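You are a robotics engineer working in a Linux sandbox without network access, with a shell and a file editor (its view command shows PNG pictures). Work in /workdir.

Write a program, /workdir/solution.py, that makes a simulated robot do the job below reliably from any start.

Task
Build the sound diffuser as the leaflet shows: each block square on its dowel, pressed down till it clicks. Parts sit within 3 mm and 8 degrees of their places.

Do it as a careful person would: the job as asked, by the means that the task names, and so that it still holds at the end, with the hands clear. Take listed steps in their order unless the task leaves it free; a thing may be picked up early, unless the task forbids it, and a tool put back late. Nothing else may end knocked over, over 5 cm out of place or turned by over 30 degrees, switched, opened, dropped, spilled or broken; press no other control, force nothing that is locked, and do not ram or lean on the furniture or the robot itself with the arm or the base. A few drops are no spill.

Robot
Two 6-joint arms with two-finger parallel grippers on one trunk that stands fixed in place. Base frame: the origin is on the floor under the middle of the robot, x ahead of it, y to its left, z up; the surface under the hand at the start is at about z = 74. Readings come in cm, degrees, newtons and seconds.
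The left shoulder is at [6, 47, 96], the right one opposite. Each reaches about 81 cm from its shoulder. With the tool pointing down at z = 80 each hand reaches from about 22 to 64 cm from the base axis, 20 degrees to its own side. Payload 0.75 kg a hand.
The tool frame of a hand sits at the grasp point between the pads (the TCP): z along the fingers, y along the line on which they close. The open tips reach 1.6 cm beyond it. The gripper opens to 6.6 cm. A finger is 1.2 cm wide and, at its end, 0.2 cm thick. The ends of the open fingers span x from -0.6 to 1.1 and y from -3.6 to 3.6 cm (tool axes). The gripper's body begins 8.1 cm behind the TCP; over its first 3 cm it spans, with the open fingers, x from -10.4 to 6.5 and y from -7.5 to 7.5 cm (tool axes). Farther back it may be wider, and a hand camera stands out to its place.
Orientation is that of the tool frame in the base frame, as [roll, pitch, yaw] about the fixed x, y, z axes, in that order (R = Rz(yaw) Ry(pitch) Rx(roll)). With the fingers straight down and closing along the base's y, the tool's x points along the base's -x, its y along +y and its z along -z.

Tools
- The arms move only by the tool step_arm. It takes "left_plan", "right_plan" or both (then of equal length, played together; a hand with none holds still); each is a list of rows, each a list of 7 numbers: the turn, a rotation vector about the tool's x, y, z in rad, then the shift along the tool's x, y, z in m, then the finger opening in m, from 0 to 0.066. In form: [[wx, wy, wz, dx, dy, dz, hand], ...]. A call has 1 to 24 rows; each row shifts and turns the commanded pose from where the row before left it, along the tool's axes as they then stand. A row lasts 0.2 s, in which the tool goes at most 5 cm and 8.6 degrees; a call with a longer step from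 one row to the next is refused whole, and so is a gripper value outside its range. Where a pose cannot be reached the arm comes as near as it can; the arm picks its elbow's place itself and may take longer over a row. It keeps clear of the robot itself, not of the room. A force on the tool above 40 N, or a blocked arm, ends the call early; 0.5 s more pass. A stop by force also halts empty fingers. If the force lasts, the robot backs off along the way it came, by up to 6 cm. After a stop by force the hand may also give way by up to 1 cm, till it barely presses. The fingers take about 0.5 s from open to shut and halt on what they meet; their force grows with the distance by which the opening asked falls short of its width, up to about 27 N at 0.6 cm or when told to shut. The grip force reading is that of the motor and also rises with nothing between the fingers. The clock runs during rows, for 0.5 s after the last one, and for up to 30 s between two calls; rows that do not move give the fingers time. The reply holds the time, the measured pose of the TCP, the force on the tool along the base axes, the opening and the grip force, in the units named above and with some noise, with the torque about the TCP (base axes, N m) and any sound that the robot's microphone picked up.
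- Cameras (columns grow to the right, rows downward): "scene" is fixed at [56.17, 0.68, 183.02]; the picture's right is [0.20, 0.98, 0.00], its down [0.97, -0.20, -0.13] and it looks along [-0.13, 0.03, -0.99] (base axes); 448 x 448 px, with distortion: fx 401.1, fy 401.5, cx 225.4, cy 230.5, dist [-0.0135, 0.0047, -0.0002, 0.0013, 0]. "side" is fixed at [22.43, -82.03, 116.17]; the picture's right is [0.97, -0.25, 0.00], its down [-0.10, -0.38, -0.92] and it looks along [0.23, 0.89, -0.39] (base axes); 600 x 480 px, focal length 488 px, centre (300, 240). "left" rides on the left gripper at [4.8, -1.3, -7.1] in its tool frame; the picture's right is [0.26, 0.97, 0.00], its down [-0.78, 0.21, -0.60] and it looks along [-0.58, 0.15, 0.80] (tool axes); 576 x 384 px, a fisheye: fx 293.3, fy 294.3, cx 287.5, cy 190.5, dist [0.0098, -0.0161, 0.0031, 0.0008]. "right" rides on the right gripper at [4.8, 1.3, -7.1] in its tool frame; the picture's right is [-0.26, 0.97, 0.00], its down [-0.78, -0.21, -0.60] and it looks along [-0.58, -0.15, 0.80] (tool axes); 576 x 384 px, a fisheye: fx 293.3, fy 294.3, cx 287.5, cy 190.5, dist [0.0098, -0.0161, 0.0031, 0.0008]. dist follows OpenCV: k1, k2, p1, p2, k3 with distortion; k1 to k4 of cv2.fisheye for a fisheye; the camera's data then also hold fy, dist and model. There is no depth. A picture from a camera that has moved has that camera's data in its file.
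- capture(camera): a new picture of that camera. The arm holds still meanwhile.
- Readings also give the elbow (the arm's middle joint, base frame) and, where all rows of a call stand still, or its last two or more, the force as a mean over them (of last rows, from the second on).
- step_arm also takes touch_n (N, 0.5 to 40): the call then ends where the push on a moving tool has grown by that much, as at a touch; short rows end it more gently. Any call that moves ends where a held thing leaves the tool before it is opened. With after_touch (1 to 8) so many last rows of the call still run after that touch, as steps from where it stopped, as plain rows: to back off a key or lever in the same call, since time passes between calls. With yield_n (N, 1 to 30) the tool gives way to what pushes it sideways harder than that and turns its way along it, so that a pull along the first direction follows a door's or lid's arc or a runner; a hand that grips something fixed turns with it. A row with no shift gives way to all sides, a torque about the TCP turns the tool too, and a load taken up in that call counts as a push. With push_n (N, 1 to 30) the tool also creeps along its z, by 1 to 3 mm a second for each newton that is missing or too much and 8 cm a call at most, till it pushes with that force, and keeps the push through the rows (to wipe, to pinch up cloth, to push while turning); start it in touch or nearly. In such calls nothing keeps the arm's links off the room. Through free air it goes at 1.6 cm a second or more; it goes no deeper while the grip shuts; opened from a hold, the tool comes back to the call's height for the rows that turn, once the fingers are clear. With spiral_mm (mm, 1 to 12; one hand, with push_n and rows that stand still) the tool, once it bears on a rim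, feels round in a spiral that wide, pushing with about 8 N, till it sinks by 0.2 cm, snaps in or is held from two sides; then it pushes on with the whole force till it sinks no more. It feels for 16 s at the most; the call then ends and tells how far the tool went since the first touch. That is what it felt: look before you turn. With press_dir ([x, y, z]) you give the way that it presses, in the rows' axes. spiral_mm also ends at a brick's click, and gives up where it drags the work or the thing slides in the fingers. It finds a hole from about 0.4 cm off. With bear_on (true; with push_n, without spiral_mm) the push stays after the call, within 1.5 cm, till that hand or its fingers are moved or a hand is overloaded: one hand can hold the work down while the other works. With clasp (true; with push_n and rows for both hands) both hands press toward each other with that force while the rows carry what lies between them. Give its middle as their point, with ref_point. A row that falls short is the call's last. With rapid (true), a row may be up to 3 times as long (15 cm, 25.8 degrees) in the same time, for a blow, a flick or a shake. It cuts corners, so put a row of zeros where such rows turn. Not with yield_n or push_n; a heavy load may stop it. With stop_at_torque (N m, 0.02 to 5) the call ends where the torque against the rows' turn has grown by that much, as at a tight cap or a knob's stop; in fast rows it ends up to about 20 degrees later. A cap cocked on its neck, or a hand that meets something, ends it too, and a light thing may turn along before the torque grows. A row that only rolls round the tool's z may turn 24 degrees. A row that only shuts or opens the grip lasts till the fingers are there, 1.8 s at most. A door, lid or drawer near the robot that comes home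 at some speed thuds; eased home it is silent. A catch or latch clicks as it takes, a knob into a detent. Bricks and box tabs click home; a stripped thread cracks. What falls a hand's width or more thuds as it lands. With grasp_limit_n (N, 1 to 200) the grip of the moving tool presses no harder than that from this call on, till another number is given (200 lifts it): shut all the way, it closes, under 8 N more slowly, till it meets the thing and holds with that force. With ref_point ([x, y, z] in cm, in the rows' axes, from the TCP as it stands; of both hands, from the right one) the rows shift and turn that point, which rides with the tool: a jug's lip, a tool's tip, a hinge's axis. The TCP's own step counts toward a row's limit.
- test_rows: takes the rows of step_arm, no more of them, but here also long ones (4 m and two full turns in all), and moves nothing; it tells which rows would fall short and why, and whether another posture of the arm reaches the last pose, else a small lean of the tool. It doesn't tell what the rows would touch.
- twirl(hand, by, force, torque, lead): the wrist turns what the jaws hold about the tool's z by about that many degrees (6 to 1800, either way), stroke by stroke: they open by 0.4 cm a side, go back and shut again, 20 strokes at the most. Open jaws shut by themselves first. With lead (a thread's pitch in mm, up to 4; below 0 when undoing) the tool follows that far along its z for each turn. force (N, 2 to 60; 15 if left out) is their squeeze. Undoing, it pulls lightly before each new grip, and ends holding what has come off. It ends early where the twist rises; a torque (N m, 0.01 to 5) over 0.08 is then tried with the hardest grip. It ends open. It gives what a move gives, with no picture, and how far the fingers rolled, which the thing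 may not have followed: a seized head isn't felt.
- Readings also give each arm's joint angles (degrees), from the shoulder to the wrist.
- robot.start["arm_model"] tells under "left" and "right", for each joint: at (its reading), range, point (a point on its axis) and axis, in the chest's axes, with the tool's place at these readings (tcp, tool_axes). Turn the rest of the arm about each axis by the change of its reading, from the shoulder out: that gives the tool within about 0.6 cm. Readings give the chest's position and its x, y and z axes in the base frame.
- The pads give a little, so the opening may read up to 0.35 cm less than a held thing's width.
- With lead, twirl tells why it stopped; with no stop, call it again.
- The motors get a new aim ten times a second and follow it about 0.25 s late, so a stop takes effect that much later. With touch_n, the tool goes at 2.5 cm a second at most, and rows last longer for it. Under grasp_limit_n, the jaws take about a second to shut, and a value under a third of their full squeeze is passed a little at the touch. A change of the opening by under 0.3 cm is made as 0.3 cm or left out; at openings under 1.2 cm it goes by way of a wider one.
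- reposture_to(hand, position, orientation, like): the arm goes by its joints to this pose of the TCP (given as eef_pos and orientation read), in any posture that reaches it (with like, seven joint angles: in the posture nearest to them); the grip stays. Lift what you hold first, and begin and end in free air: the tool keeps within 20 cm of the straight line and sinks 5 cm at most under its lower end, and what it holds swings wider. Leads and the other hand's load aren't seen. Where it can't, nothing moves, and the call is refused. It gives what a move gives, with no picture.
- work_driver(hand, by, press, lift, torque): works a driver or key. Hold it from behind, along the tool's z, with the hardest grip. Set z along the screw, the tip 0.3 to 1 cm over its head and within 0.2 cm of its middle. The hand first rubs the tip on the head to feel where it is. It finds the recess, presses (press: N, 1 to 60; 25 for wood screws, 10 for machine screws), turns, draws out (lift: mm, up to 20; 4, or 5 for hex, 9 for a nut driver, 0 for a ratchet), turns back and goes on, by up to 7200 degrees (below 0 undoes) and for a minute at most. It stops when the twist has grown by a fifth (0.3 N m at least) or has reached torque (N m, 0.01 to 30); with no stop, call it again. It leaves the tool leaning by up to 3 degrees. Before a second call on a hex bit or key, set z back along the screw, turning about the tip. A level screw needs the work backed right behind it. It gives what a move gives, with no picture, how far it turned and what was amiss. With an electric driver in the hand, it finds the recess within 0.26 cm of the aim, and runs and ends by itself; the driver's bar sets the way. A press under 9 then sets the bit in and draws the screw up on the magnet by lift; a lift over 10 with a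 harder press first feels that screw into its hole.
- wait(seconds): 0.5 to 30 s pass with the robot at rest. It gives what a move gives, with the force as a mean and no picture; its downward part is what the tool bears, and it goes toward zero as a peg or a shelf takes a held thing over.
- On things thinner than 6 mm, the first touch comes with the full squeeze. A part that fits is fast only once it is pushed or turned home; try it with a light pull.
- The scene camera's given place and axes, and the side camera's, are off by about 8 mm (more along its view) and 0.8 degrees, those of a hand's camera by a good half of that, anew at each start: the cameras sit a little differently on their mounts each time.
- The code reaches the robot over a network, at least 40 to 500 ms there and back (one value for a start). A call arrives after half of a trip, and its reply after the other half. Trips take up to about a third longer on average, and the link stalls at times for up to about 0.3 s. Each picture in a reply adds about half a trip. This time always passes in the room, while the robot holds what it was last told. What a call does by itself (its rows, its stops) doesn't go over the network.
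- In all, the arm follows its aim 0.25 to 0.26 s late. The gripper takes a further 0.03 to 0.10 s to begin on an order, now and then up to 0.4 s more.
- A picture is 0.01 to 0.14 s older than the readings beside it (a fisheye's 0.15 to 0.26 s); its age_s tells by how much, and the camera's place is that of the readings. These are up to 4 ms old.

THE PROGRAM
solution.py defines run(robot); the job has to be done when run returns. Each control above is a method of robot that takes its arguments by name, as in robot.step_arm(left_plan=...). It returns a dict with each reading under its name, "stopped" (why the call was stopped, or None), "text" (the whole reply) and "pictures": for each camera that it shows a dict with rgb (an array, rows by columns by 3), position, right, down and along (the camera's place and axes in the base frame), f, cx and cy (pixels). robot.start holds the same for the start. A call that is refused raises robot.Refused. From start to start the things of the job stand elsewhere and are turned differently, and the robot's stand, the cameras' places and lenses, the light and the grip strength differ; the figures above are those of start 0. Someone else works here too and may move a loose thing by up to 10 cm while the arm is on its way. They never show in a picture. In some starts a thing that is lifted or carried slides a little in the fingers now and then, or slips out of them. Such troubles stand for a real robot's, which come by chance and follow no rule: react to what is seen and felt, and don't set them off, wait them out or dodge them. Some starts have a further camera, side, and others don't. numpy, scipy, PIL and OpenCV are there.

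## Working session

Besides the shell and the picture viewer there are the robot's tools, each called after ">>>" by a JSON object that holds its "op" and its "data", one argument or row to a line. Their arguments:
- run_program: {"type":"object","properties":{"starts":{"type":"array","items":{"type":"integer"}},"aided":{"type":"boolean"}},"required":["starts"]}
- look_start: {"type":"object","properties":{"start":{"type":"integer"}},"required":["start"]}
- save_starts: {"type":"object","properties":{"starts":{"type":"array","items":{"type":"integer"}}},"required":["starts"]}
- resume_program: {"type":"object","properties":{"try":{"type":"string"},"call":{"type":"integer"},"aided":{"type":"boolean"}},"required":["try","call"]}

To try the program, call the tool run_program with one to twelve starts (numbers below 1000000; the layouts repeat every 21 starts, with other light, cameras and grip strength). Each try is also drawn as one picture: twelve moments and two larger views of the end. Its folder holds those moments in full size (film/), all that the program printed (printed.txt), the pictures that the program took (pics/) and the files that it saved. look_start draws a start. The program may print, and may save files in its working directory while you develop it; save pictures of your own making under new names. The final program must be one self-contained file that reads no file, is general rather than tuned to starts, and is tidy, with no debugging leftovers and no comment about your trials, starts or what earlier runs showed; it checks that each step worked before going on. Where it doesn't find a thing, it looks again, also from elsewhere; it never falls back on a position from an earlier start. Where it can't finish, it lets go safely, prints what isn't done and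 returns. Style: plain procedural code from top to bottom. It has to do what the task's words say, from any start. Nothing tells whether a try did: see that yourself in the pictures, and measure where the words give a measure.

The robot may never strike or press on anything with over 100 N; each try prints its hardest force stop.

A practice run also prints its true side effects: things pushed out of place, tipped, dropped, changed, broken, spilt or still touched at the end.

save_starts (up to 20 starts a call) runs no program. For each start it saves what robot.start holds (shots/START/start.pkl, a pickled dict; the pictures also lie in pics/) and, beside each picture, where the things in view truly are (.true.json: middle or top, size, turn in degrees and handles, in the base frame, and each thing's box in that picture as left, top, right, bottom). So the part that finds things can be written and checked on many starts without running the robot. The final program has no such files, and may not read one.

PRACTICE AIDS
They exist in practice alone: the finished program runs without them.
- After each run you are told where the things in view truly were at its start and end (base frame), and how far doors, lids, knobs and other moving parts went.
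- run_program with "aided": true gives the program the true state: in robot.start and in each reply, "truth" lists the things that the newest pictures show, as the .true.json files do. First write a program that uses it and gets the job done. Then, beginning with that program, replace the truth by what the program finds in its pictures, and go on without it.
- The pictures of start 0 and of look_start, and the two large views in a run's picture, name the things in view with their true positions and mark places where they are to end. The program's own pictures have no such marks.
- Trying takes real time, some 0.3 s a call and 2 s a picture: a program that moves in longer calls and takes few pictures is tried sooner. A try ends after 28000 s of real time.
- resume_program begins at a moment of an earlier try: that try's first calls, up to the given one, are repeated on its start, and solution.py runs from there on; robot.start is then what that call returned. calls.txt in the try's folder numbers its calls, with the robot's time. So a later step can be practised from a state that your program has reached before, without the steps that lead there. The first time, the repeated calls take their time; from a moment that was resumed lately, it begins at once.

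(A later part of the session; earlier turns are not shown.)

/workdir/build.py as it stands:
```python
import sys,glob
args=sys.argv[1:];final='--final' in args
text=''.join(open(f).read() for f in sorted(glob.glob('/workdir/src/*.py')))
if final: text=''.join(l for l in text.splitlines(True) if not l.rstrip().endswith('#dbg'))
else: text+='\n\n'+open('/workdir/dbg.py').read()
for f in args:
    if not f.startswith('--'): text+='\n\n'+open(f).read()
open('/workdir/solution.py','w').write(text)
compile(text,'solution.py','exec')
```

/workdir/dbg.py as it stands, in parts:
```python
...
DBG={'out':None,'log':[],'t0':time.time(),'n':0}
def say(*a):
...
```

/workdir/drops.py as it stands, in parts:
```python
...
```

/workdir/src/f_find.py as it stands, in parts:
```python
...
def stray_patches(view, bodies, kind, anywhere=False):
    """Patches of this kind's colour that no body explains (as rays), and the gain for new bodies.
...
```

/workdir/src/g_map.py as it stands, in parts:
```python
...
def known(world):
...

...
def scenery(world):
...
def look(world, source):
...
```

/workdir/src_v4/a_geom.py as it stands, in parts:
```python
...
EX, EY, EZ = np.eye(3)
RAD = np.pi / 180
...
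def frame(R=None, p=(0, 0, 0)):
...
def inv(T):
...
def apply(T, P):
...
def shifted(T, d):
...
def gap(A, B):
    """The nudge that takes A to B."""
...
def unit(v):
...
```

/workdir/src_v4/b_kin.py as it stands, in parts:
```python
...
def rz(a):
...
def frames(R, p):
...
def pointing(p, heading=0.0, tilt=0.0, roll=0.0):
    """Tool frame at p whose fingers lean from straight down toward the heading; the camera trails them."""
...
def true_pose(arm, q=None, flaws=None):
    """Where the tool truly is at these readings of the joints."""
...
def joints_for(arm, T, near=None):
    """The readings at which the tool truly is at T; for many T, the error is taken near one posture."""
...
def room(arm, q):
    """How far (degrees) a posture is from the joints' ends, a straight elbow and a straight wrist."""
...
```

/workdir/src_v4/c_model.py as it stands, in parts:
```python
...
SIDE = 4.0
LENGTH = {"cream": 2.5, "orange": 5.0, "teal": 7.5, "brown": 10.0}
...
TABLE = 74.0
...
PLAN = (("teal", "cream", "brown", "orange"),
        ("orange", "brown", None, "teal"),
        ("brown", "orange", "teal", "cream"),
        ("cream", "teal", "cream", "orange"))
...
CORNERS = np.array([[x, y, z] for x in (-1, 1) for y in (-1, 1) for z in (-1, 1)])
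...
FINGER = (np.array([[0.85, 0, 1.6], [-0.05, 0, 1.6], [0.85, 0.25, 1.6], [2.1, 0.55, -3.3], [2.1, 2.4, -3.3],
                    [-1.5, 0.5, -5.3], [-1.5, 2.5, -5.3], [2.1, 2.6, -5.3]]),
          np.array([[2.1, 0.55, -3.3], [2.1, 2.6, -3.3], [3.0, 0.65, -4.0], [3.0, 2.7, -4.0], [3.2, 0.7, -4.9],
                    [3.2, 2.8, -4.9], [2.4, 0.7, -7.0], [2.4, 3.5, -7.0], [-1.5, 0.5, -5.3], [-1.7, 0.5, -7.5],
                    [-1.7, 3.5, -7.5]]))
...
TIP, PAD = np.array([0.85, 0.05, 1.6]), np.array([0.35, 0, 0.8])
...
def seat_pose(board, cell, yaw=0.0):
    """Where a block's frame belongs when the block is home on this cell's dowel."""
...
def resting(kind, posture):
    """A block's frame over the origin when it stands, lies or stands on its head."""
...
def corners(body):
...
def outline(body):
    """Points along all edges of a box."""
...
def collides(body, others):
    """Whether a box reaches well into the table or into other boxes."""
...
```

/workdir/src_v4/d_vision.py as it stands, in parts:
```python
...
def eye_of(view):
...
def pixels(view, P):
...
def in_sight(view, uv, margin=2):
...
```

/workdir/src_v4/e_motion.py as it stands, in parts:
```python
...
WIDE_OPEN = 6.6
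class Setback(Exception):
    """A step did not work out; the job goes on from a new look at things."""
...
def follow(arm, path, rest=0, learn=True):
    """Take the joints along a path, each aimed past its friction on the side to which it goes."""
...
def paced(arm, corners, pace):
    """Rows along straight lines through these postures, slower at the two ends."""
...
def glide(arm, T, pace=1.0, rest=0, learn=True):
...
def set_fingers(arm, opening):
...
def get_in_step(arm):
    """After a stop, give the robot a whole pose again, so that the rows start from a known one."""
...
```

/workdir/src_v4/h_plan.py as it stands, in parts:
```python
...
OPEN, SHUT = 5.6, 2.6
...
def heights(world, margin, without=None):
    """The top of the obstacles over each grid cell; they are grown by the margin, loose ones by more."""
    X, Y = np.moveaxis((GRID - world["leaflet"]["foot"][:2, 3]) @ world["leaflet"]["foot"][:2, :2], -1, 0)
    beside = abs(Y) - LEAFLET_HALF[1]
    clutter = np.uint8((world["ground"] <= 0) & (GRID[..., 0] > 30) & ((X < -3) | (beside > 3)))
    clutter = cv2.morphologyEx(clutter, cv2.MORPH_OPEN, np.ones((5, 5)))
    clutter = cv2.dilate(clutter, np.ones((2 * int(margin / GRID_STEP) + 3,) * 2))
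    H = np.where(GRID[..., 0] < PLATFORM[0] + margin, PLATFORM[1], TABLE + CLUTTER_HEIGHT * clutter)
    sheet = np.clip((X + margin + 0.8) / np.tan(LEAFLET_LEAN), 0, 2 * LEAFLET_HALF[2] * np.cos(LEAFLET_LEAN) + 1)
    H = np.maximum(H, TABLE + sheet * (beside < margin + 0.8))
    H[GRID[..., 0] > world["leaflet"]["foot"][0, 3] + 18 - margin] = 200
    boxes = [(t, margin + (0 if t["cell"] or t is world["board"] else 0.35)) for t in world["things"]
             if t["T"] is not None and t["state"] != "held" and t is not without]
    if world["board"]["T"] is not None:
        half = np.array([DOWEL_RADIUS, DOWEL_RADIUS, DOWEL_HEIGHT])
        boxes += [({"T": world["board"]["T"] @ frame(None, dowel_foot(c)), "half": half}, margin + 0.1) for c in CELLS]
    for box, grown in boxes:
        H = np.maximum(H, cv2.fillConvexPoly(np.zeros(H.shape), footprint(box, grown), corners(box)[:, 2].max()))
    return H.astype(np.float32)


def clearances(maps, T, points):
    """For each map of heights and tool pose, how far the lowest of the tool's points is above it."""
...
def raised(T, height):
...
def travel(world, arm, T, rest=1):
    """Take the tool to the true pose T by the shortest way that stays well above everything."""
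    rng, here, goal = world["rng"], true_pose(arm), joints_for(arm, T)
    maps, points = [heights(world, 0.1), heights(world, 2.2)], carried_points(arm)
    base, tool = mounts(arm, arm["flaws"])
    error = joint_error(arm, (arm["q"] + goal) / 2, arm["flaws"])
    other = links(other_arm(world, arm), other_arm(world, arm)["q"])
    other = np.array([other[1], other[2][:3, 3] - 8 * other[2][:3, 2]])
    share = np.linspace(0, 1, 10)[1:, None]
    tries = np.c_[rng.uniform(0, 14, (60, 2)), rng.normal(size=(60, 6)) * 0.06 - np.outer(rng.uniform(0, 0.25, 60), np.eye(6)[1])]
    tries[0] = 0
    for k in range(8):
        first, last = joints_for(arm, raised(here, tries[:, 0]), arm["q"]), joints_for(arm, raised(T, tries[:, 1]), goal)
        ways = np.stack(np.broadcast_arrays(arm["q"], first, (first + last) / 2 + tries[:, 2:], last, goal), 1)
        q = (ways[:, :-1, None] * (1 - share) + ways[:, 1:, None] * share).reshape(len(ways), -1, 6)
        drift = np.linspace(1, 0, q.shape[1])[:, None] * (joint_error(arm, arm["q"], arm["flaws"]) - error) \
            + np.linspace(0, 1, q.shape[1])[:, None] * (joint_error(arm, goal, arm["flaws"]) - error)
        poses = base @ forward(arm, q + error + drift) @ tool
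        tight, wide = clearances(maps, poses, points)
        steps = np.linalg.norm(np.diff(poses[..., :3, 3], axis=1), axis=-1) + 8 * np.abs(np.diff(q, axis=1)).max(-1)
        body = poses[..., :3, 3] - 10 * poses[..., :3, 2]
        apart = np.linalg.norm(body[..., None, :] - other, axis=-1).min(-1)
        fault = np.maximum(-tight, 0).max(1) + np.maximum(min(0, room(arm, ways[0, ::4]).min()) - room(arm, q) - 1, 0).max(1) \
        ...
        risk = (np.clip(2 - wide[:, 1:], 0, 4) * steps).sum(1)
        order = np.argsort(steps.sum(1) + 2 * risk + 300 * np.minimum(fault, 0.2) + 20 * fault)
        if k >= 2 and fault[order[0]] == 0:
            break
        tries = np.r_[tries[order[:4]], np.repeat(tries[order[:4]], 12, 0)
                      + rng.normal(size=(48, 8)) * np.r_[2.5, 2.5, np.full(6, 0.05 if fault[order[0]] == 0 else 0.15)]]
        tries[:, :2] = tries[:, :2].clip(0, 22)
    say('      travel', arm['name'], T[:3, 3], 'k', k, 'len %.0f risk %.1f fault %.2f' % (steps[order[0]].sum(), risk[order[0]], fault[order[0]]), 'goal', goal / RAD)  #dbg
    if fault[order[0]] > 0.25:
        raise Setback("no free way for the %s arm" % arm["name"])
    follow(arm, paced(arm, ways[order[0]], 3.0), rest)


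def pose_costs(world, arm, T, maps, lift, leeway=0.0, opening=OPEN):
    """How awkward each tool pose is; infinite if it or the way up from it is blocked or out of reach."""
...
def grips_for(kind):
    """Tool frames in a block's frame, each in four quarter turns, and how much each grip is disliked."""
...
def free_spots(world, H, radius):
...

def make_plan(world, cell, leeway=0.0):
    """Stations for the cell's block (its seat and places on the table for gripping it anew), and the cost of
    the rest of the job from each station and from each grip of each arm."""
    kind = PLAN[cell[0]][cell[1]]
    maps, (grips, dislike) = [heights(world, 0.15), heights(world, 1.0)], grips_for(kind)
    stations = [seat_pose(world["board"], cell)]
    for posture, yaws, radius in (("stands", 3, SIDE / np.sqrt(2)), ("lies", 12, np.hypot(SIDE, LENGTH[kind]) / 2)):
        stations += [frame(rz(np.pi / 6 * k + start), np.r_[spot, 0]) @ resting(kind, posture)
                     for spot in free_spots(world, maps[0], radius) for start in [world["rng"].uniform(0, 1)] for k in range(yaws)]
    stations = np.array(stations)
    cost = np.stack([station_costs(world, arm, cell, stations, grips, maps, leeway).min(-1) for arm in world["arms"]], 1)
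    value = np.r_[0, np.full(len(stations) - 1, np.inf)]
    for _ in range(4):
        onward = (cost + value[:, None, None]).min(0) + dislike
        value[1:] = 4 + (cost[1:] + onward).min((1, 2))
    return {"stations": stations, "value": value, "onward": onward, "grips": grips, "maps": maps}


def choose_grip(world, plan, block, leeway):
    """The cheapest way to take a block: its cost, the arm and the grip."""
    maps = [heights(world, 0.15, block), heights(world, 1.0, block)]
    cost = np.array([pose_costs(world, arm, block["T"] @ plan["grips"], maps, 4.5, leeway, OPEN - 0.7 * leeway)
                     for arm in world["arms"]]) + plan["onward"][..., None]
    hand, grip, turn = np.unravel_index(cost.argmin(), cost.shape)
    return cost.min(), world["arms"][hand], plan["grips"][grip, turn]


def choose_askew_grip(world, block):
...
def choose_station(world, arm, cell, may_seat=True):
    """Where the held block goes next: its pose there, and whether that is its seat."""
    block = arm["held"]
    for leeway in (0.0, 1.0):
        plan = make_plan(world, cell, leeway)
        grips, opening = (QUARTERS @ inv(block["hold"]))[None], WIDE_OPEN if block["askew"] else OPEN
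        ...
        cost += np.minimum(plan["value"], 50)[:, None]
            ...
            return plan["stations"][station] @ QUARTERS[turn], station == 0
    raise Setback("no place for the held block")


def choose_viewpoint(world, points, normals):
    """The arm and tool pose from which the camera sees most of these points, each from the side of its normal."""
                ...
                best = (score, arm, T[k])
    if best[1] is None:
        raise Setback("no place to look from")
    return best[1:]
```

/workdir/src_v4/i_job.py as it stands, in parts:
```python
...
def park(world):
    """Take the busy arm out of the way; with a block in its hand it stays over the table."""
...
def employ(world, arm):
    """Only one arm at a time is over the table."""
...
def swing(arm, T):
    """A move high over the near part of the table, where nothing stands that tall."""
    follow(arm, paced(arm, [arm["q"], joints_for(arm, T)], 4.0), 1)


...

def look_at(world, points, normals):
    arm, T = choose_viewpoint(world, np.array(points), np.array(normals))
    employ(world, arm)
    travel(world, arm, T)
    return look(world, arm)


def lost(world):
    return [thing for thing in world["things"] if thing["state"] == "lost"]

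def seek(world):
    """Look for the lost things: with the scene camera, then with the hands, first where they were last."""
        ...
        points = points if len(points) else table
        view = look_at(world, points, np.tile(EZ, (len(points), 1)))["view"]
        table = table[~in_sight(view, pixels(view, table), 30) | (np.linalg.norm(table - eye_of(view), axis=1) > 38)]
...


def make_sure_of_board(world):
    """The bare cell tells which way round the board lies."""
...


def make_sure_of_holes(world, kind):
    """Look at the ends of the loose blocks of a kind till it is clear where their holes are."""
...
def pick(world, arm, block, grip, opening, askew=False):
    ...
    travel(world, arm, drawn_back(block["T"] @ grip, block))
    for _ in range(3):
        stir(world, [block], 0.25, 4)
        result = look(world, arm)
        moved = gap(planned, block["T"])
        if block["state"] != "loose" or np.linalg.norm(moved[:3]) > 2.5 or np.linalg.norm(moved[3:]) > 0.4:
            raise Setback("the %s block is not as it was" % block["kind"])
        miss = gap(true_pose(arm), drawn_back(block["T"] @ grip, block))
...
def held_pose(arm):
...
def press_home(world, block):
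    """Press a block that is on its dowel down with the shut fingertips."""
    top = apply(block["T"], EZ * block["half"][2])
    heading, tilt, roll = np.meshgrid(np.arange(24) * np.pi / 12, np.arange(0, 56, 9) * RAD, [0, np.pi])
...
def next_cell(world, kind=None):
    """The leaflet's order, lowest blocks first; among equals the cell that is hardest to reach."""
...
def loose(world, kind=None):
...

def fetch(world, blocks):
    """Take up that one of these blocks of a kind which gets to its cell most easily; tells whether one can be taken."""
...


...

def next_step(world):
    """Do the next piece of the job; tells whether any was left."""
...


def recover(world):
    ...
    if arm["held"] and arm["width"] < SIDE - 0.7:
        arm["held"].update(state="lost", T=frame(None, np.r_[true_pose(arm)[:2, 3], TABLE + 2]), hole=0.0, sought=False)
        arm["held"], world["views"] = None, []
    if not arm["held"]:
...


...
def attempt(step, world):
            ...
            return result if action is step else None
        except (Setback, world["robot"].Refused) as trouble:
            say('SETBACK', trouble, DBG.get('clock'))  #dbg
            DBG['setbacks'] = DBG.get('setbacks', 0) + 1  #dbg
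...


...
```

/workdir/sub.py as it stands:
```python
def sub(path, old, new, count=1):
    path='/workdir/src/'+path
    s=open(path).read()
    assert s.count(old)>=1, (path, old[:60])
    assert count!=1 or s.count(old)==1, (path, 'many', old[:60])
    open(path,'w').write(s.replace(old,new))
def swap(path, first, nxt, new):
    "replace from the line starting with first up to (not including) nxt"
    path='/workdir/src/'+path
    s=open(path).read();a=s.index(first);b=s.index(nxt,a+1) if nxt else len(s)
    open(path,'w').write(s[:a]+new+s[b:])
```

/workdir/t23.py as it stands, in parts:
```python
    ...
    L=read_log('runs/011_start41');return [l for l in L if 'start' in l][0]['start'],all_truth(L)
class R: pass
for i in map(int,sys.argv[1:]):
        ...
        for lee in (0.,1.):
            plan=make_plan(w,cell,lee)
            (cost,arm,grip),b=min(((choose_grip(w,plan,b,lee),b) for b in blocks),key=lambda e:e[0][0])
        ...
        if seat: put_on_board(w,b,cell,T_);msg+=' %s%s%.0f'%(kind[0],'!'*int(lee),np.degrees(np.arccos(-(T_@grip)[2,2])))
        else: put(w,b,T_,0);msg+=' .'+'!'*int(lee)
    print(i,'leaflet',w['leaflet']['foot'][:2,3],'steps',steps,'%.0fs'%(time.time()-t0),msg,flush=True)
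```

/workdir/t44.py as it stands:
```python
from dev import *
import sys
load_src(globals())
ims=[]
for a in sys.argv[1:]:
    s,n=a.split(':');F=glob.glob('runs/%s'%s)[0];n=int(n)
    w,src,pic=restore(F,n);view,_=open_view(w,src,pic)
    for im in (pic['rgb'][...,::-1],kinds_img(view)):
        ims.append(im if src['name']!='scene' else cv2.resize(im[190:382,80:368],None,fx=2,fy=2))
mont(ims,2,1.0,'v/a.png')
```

```bash
cd /workdir && python3 - <<'E'
from sub import *
# obstacles
sub('h_plan.py','''             if t["T"] is not None and t["state"] != "held" and t is not without]''',
'''             if t["T"] is not None and t["state"] != "held" and not (t["state"] == "lost" and t["sought"])
             and t is not without]''')
# travel
sub('h_plan.py','''    tries[0] = 0
    for k in range(8):
        first, last''','''    tries[0] = 0
    buried = max(-clearances(maps, here, points)[0], 0) * np.r_[1 - share[:, 0] ** 2, np.zeros(3 * len(share))]
    edge = min(here[0, 3], T[0, 3], 34) if arm["held"] else 0
    for k in range(8):
        first, last''')
sub('h_plan.py','''        fault = np.maximum(-tight, 0).max(1) + np.maximum(min(0, room(arm, ways[0, ::4]).min()) - room(arm, q) - 1, 0).max(1) \\
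            + np.maximum(min(22, apart[0, 0] - 1) - apart, 0).max(1)
        risk = (np.clip(2 - wide[:, 1:], 0, 4) * steps).sum(1)
''','''        cramped = min(0, room(arm, ways[0, ::4]).min()) - room(arm, q) - 1
        fault = sum(np.maximum(x, 0).max(1) for x in (-tight - buried, cramped, min(22, apart[0, 0] - 1) - apart))
        risk = ((np.clip(2 - wide[:, 1:], 0, 4) + np.clip(edge - poses[:, 1:, 0, 3], 0, 3)) * steps).sum(1)
''')
sub('h_plan.py','''    if fault[order[0]] > 0.25:
''','''    if fault[order[0]] > 0.25:
        world["failed"].append(T)
''')
swap('h_plan.py','def make_plan','    stations = np.array(stations)','''def make_plan(world, cell, leeway, without=None):
    """Stations for the cell's block (its seat and places on the table for gripping it anew), and the cost of
    the rest of the job from each station and from each grip of each arm."""
    kind = PLAN[cell[0]][cell[1]]
    maps, (grips, dislike) = [heights(world, 0.15, without), heights(world, 1.0, without)], grips_for(kind)
    stations, upright, flat = [seat_pose(world["board"], cell)], SIDE / np.sqrt(2), np.hypot(SIDE, LENGTH[kind]) / 2
    for posture, yaws, radius in (("stands", 3, upright), ("inverted", 3, upright), ("lies", 12, flat)):
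        for spot in free_spots(world, maps[0], radius):
            yaw = world["rng"].uniform(0, 1) + np.arange(yaws) * np.pi / 6
            stations += list(frames(rz(yaw), np.r_[spot, 0]) @ resting(kind, posture))
''')
sub('h_plan.py','''    raise Setback("no place for the held block")
''','''    if block["level"]:
        return block["T"], False
    raise Setback("no place for the held block")
''')
sub('h_plan.py','''    """Where the held block goes next: its pose there, and whether that is its seat."""''',
'''    """Where the held block goes next (at worst, back to where it was): its pose, and whether that is its seat."""''')
sub('h_plan.py','''def choose_viewpoint''','''def fingertip_poses(point):
    """Tool frames that put the ends of the shut fingers at a point."""
    heading, tilt, roll = np.meshgrid(np.arange(24) * np.pi / 12, np.arange(0, 56, 9) * RAD, [0, np.pi])
    T = pointing(point, heading.ravel(), tilt.ravel(), roll.ravel())
    front, back = FINGER[0][:2, 0]
    T[:, :3, 3] -= T[:, :3, :3] @ [(front + back) / 2, 0, TIP[2]] - np.outer(abs(T[:, 2, 0]) * (front - back) / 2, EZ)
    return T


def choose_shove(world, block):
    """The best way to push a block to open ground with the shut fingers: cost, arm, first pose and stroke."""
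    others, middle = [t for t in known(world) + scenery(world) if t is not block], block["T"][:3, 3]
    maps, rest = [heights(world, 0.15), heights(world, 1.0)], [heights(world, 0.15, block), heights(world, 1.0, block)]
    best = (np.inf, None, None, None)
    for way in rz(np.arange(24) * np.pi / 12)[..., 0]:
        half_way, there = (dict(block, T=shifted(block["T"], way * far)) for far in (2.5, 5))
        ground = clearances(rest, there["T"], outline(dict(block, T=np.eye(4))))
        if collides(half_way, others) or ground[0] < -0.7 or abs(there["T"][0, 3] - 46) > max(15, abs(middle[0] - 46)):
            continue
        back = ((middle - corners(block)) @ way).max() + 2.2
        T, stroke = fingertip_poses(middle - back * way - 0.3 * EZ), 7 * way
        for arm in world["arms"]:
            cost = pose_costs(world, arm, T, maps, 5.0, 0.5, 0.0) + 2 * (ground[1] < -0.7) + 2 * abs(T[:, :3, 1] @ way)
            for share in (0.3, 0.6, 1):
                cost += pose_costs(world, arm, frames(T[:, :3, :3], T[:, :3, 3] + share * stroke), rest, 5.0, 0.5, 0.0) / 3
            best = min(best, (cost.min(), arm, T[cost.argmin()], stroke), key=lambda entry: entry[0])
    return best


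def choose_viewpoint''')
swap('i_job.py','    top = apply(block["T"], EZ * block["half"][2])','    maps = [heights(world, 0.15, block)','''    T = fingertip_poses(apply(block["T"], EZ * block["half"][2]))
''')
sub('i_job.py','''    follow(arm, paced(arm, [arm["q"], joints_for(arm, T)], 4.0), 1)
''','''    for _ in range(3):
        try:
            return follow(arm, paced(arm, [arm["q"], joints_for(arm, T)], 4.0), 1)
        except Setback:
            get_in_step(arm)
''')
swap('i_job.py','def seek(world)','def make_sure_of_board','''def likely_place(result, thing):
    """Where a lost thing may be: at a patch of its colour that a view leaves unexplained, or where it was last."""
    eye, last = eye_of(result["view"]), thing["T"][:3, 3]
    ways = [patch.mean(0) for patch in stray_patches(result["view"], result["model"], thing["kind"], True)[0]]
    places = [eye + way * (TABLE + 3 - eye[2]) / way[2] for way in ways]
    return min([p for p in places if np.linalg.norm(p - last) < 25], key=lambda p: np.linalg.norm(p - last), default=last)


def seek(world):
    """Look for the lost things: with the scene camera, then with the hands, at likely places and all over."""
    say('  SEEK', [t['kind'] for t in lost(world)])  #dbg
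    park(world)
    overview = look(world, world["scene"])
    table = np.stack(np.meshgrid(np.arange(28, 76, 4), np.arange(-44, 58, 4), [TABLE + 2]), -1).reshape(-1, 3)
    for k in range(10):
        if not lost(world) or not len(table):
            break
        points, normal = table, EZ
        places = [likely_place(overview, thing) for thing in lost(world) if thing["T"] is not None]
        if places and k < 4:
            points = places[k % len(places)] * [1, 1, 0] + [0, 0, TABLE + 4] + CORNERS * [2 + k, 2 + k, 2]
            normal = unit(EZ + 0.5 * min(k, 1) * rz(np.array(2.1 * k))[0])
        view = look_at(world, points, np.tile(normal, (len(points), 1)), False)["view"]
        table = table[~in_sight(view, pixels(view, table), 30) | (np.linalg.norm(table - eye_of(view), axis=1) > 38)]
    for thing in lost(world):
        thing["sought"] = True


''')
sub('i_job.py','''def look_at(world, points, normals):
    arm, T = choose_viewpoint(world, np.array(points), np.array(normals))
    employ(world, arm)
    travel(world, arm, T)
    return look(world, arm)
''','''def look_at(world, points, normals):
    """Look at these points with a hand's camera; if no hand gets a sight of them, with the scene camera."""
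    arm, T = choose_viewpoint(world, np.array(points), np.array(normals))
    if arm:
        employ(world, arm)
        travel(world, arm, T)
    return look(world, arm or world["scene"])
''')
sub('i_job.py',', (len(points), 1)), False)',', (len(points), 1)))')
sub('h_plan.py','''    if best[1] is None:
        raise Setback("no place to look from")
''','')
swap('i_job.py','def fetch(world, blocks)','def next_step','''def fetch(world, blocks, must_move):
    """Take up that one of these blocks of a kind which gets to its cell most easily; tells whether one was taken."""
    cell, clear = next_cell(world, blocks[0]["kind"]), [block for block in blocks if block["hole"] >= 0.5]
    for leeway in (0.0, 1.0) if clear else ():
        plan = make_plan(world, cell, leeway, blocks[0] if must_move else None)
        (cost, arm, grip), block = min(((choose_grip(world, plan, b, leeway), b) for b in clear), key=lambda e: e[0][0])
        say('  FETCH', cell, block['kind'], block['T'][:3, 3], block['T'][:3, 2], 'cost %.1f' % cost, arm['name'], 'grip', grip[:3, 3], grip[:3, 2], grip[:3, 0], 'onward %.1f' % plan['onward'].min(), 'clock', DBG.get('clock'))  #dbg
        if np.isfinite(cost):
            pick(world, arm, block, grip, OPEN - 0.7 * leeway)
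            return True
    for block in blocks if must_move or not clear or np.isfinite(plan["onward"].min()) else ():
        cost, arm, grip = choose_askew_grip(world, block)
        say('  HAUL', block['T'][:3, 3], block['T'][:3, 2], 'cost %.1f' % cost, arm['name'], 'grip', grip[:3, 3], grip[:3, 2], grip[:3, 1])  #dbg
        if np.isfinite(cost):
            pick(world, arm, block, grip, WIDE_OPEN, True)
            return True
    return False


def shove(world, block):
    """Push a block that cannot be gripped where it is; tells whether there is a way to."""
    cost, arm, T, stroke = choose_shove(world, block)
    say('  SHOVE', block['kind'], block['T'][:3, 3], 'cost %.1f' % cost, stroke)  #dbg
    if not np.isfinite(cost):
        return False
    employ(world, arm)
    arm["opening"], touch = OPEN, inv(block["T"]) @ T
    travel(world, arm, raised(T, corners(block)[:, 2].max() - T[2, 3] + 3.5))
    look(world, arm)
    if block["state"] != "loose" or np.linalg.norm(gap(T, block["T"] @ touch)[:3]) > 1.5:
        raise Setback("the %s block is not as it was" % block["kind"])
    set_fingers(arm, 0.0)
    glide(arm, block["T"] @ touch, 1.0)
    block.update(state="lost", sought=False, T=shifted(block["T"], stroke * 5 / 7))
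    world["views"] = []
    glide(arm, shifted(true_pose(arm), stroke), 0.5, 0, False)
    glide(arm, shifted(true_pose(arm), 5 * EZ - 0.2 * stroke), 1.0, 0, False)
    set_fingers(arm, OPEN)
    return True


def take_next(world):
    """Take a block that has fallen on or against something, else one for the next cell, else one that is in the way."""
    cell, board = next_cell(world), world["board"]
    kind, site = PLAN[cell[0]][cell[1]], dict(board, half=board["half"] + [0.5, 0.5, 15])
    make_sure_of_holes(world, kind)
    wanted = loose(world, kind)
    fallen = [b for b in loose(world) if not b["level"] and b["kind"] == kind or collides(b, [site])]
    fallen.sort(key=lambda block: -block["T"][2, 3])
    if any(fetch(world, [block], True) for block in fallen) or wanted and fetch(world, wanted, False):
        return
    spots = [dict(block, half=block["half"] + 3.5) for block in wanted + fallen]
    spots.append(dict(board, T=seat_pose(board, cell), half=np.full(3, 10.0)))
    in_the_way = [b for b in loose(world) if collides(b, [spot for spot in spots if spot["T"] is not b["T"]])]
    world["rng"].shuffle(in_the_way)
    if wanted and any(fetch(world, [b], True) for b in in_the_way) or any(shove(world, b) for b in fallen + wanted):
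        return
    for thing in lost(world):
        thing["sought"] = False
    raise Setback("no %s block can be taken" % kind)


''')
sub('i_job.py','''        arm["held"].update(state="lost", T=frame(None, np.r_[true_pose(arm)[:2, 3], TABLE + 2]), hole=0.0, sought=False)
''','''        last = frame(None, np.minimum(held_pose(arm)[:3, 3], [99, 99, TABLE + 9]))
        arm["held"].update(state="lost", T=last, hole=0.0, sought=False)
''')
sub('i_job.py','''        except (Setback, world["robot"].Refused) as trouble:
''','''        except (Setback, world["robot"].Refused, ValueError, cv2.error) as trouble:
            if not isinstance(trouble, Setback): say('EXCEPTION', __import__('traceback').format_exc())  #dbg
''')
E
sed -i 's/plan=make_plan(w,cell,lee)/plan=make_plan(w,cell,lee)/' t23.py; python3 build.py && (python3 t23.py 0 2 4 6 8 & python3 t23.py 1 3 5 7 9; wait) | cut -c1-260
```

```text
0 leaflet [66.48  1.93] steps 24 8s  c24 c24 c12 . c24 o45 . o45 o65 . o45 t45 . t45 .! t45 <haul [61.1 10.5] 4.3 cant 18> .! t45 . b45 . b45 . b45
1 leaflet [64.79 -3.23] steps 24 8s  c12 c0 c0 c0 . o45 . o45 . o45 . o65 t55 . t45 . t55 . t45 b55 . b35 . b45
3 leaflet [66.05 -1.68] steps 19 6s  c24 c12 c24 c35 o65 . o45 o65 . o65 t55 t55 t55 . t24 b55 b45 <haul [70.3 27.2] 6.0 cant 27> .! b45
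2 leaflet [66.26  6.25] steps 23 7s  c24 c24 c24 . c0 o45 . o45 . o45 . o45 t65 . t12 . t45 t65 . b45 b65 . b45
4 leaflet [67.13  5.9 ] steps 20 6s  c24 c24 c24 . c0 o45 o55 . o0 . o45 t35 t45 t55 . t45 b55 b65 . b45
5 leaflet [62.55 -1.99] steps 27 9s  c45 c12 c0 . . . . c45 o45 . o24 o45 . o12 . t45 t45 . t45 <haul [66.1 30.2] 2.1 cant -9> .! . t24 . b45 b55 . b24
6 leaflet [65.36  6.6 ] steps 24 8s  c24 c24 c24 . c0 o45 . o45 . o45 . o45 t55 . t45 . t45 . t45 b45 . b45 . b55
7 leaflet [65.15  5.94] steps 20 7s  c24 c24 c24 c24 o55 o55 . o45 . o45 t55 . t12 t65 t65 b55 . b45 . b45
8 leaflet [67.43  6.67] steps 19 6s  c24 c24 c12 . c0 o45 . o55 o65 <haul [ 73.8 -19.5] 3.1 cant 0> .! o55 t45 t45 t55 t55 b45 b45 . b45
9 leaflet [66.16 -2.03] steps 22 7s  c45 c0 c0 .! c0 . o45 . o24 . o45 . o45 t45 t55 t65 . t12 b45 b45 . b45
```

```bash
cd /workdir && sed -e "s/else: put(w,b,T_,0);msg+=' .'+'!'\*int(lee)/else: put(w,b,T_,0);msg+=' .'+'!'*int(lee)+('%s%s%.0f'%(T_[:2,3].round(),T_[:3,2].round(1),cost) if V else '')/" -e 's/^class R: pass/class R: pass\nimport os;V=os.environ.get("V")/' -i t23.py && V=1 python3 t23.py 5 | cut -c1-700; (python3 t23.py 10 12 14 16 18 20 & python3 t23.py 11 13 15 17 19; wait) | cut -c1-260
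```

```text
5 leaflet [62.55 -1.99] steps 27 9s  c45 c12 c0 .[35. 35.][0. 0. 1.]20 .[34. 26.][0.4 0.9 0. ]17 .[32.  6.][-0.8 -0.6  0. ]13 .[ 33. -31.][-0.5  0.9  0. ]9 c45 o45 .[ 41. -22.][0. 0. 1.]6 o24 o45 .[34.  7.][0. 0. 1.]7 o12 .[36. 32.][0.9 0.4 0. ]6 t45 t45 .[ 41. -24.][-0.9  0.3  0. ]8 t45 <haul [66.1 30.2] 2.1 cant -9> .![35. 15.][-0.1 -1.   0. ]2 .[34. 13.][0. 0. 1.]6 t24 .[ 43. -25.][-1.   0.3  0. ]6 b45 b55 .[36. 14.][0. 0. 1.]6 b24
11 leaflet [66.29  7.11] steps 20 7s  c24 c24 c24 . c0 o55 o65 . o45 . o45 t45 t65 t55 . t45 b55 b45 . b45
10 leaflet [64.89 12.98] steps 25 9s  c12 c12 c0 .! c12 o55 . o45 .! o45 <haul [60.8 13.9] 5.2 cant 18> .! o45 . t12 t55 . t45 . t45 . b0 . b45 . b45
13 leaflet [62.63 -8.12] steps 20 6s  c45 c24 c0 c0 o35 o55 . o45 . o55 t55 t65 . t12 . . t12 b45 b45 b65
12 leaflet [63.82 -6.21] steps 23 8s  c45 c0 c0 c0 o45 . o45 . o45 . o35 . t45 t65 t65 . . t12 b55 . b45 . b45
15 leaflet [68.34  7.67] steps 20 7s  c24 c45 c24 c35 o55 o45 . o0 . o45 t45 t55 . t45 .! t45 b24 b12 <haul [ 67.7 -18.8] 3.3 cant -9> .! b45
14 leaflet [66.62 -4.57] steps 19 6s  c35 c0 c0 c45 o45 o65 . o45 . o45 t45 t45 t45 .! t12 b45 b55 <haul [72.9 29.4] 4.8 cant -18> .! b45
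17 leaflet [62.97 -5.22] steps 19 6s  c35 c12 c12 c0 . o45 o55 o55 o55 t65 t55 . t45 . t45 b55 b55 <haul [66.6 29.4] 2.5 cant 18> .! b45
16 leaflet [60.88  0.71] steps 18 5s  c24 c0 c0 c24 o45 o55 o55 o55 t65 . t12 . t12 . t45 b45 b45 b55
19 leaflet [65.55 13.6 ] steps 21 7s  c12 c12 c24 . c0 . o45 o45 . o45 <haul [71.3 41.9] 3.8 cant 18> .! o45 t65 t65 t65 . t45 b45 b55 . b0
18 leaflet [63.37  4.66] steps 20 7s  c12 c35 c35 c!24 o35 o45 . o45 . o45 t55 t45 t65 . t45 b45 . b45 <haul [55.8 47.9] 2.1 cant 9> .! b45
20 leaflet [65.08 -3.63] steps 22 7s  c45 c0 c0 c0 o45 . o45 . o45 <haul [65.  22.5] 2.7 cant 18> .! o55 t65 t45 . t12 <haul [ 69.5 -31.4] 3.4 cant 18> .! . t12 . b45 b45 b55
```

```bash
cd /workdir && mv src src_new && cp -r src_v3 src && sed 's/make_plan(w,cell,lee)/make_plan(w,cell,lee)/' t23.py > t23b.py && V=1 python3 t23b.py 5 | cut -c1-500; rm -r src && mv src_new src; grep -c "station" runs/016_start*/out.txt; grep FETCH runs/016_start110/out.txt 2>/dev/null | head; ls runs
```

```text
5 leaflet [62.55 -1.99] steps 26 8s  c45 c12 c0 .[35. 35.][0. 0. 1.]19 .[32.  6.][0.5 0.9 0. ]16 .[ 34. -22.][-0.4 -0.9  0. ]10 c45 o45 .[ 34. -22.][0. 0. 1.]6 o24 o45 .[33.  8.][0. 0. 1.]6 o12 .[37. 31.][0.9 0.5 0. ]6 t45 t45 .[ 41. -24.][-1.   0.2  0. ]8 t45 <haul [66.1 30.2] 1.0 cant 9> .![35. 15.][0.2 1.  0. ]1 .[32.  9.][0. 0. 1.]5 t12 .[ 47. -24.][-1.  -0.1  0. ]6 b45 b55 .[34. 13.][0. 0. 1.]6 b24
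runs/016_start100/out.txt:19
runs/016_start108/out.txt:27
runs/016_start109/out.txt:21
runs/016_start112/out.txt:24
runs/016_start113/out.txt:21
runs/016_start114/out.txt:22
runs/016_start115/out.txt:25
runs/016_start116/out.txt:22
runs/016_start117/out.txt:23
runs/016_start118/out.txt:20
runs/016_start119/out.txt:21
runs/016_start120/out.txt:21
002_start20
003_start2
004_start2
005_start2
005_start8
006_start2
007_start2
008_start2
009_start2
010_start2
011_start21
011_start24
011_start25
011_start26
011_start29
011_start31
011_start34
011_start36
011_start41
012_start21
013_start100
013_start101
013_start102
013_start103
013_start104
013_start105
013_start106
013_start107
013_start108
013_start109
014_start102
014_start105
015_start102
015_start105
015_start107
016_start100
016_start108
016_start109
016_start112
016_start113
016_start114
016_start115
016_start116
016_start117
016_start118
016_start119
016_start120
017_start121
017_start122
017_start123
017_start124
017_start125
017_start126
017_start127
017_start128
```

```bash
cd /workdir && sed -i 's/^DROP_P,DROP_MAX=.*/DROP_P,DROP_MAX=0.16,7/' drops.py && python3 build.py drops.py
```

```text
(no output)
```

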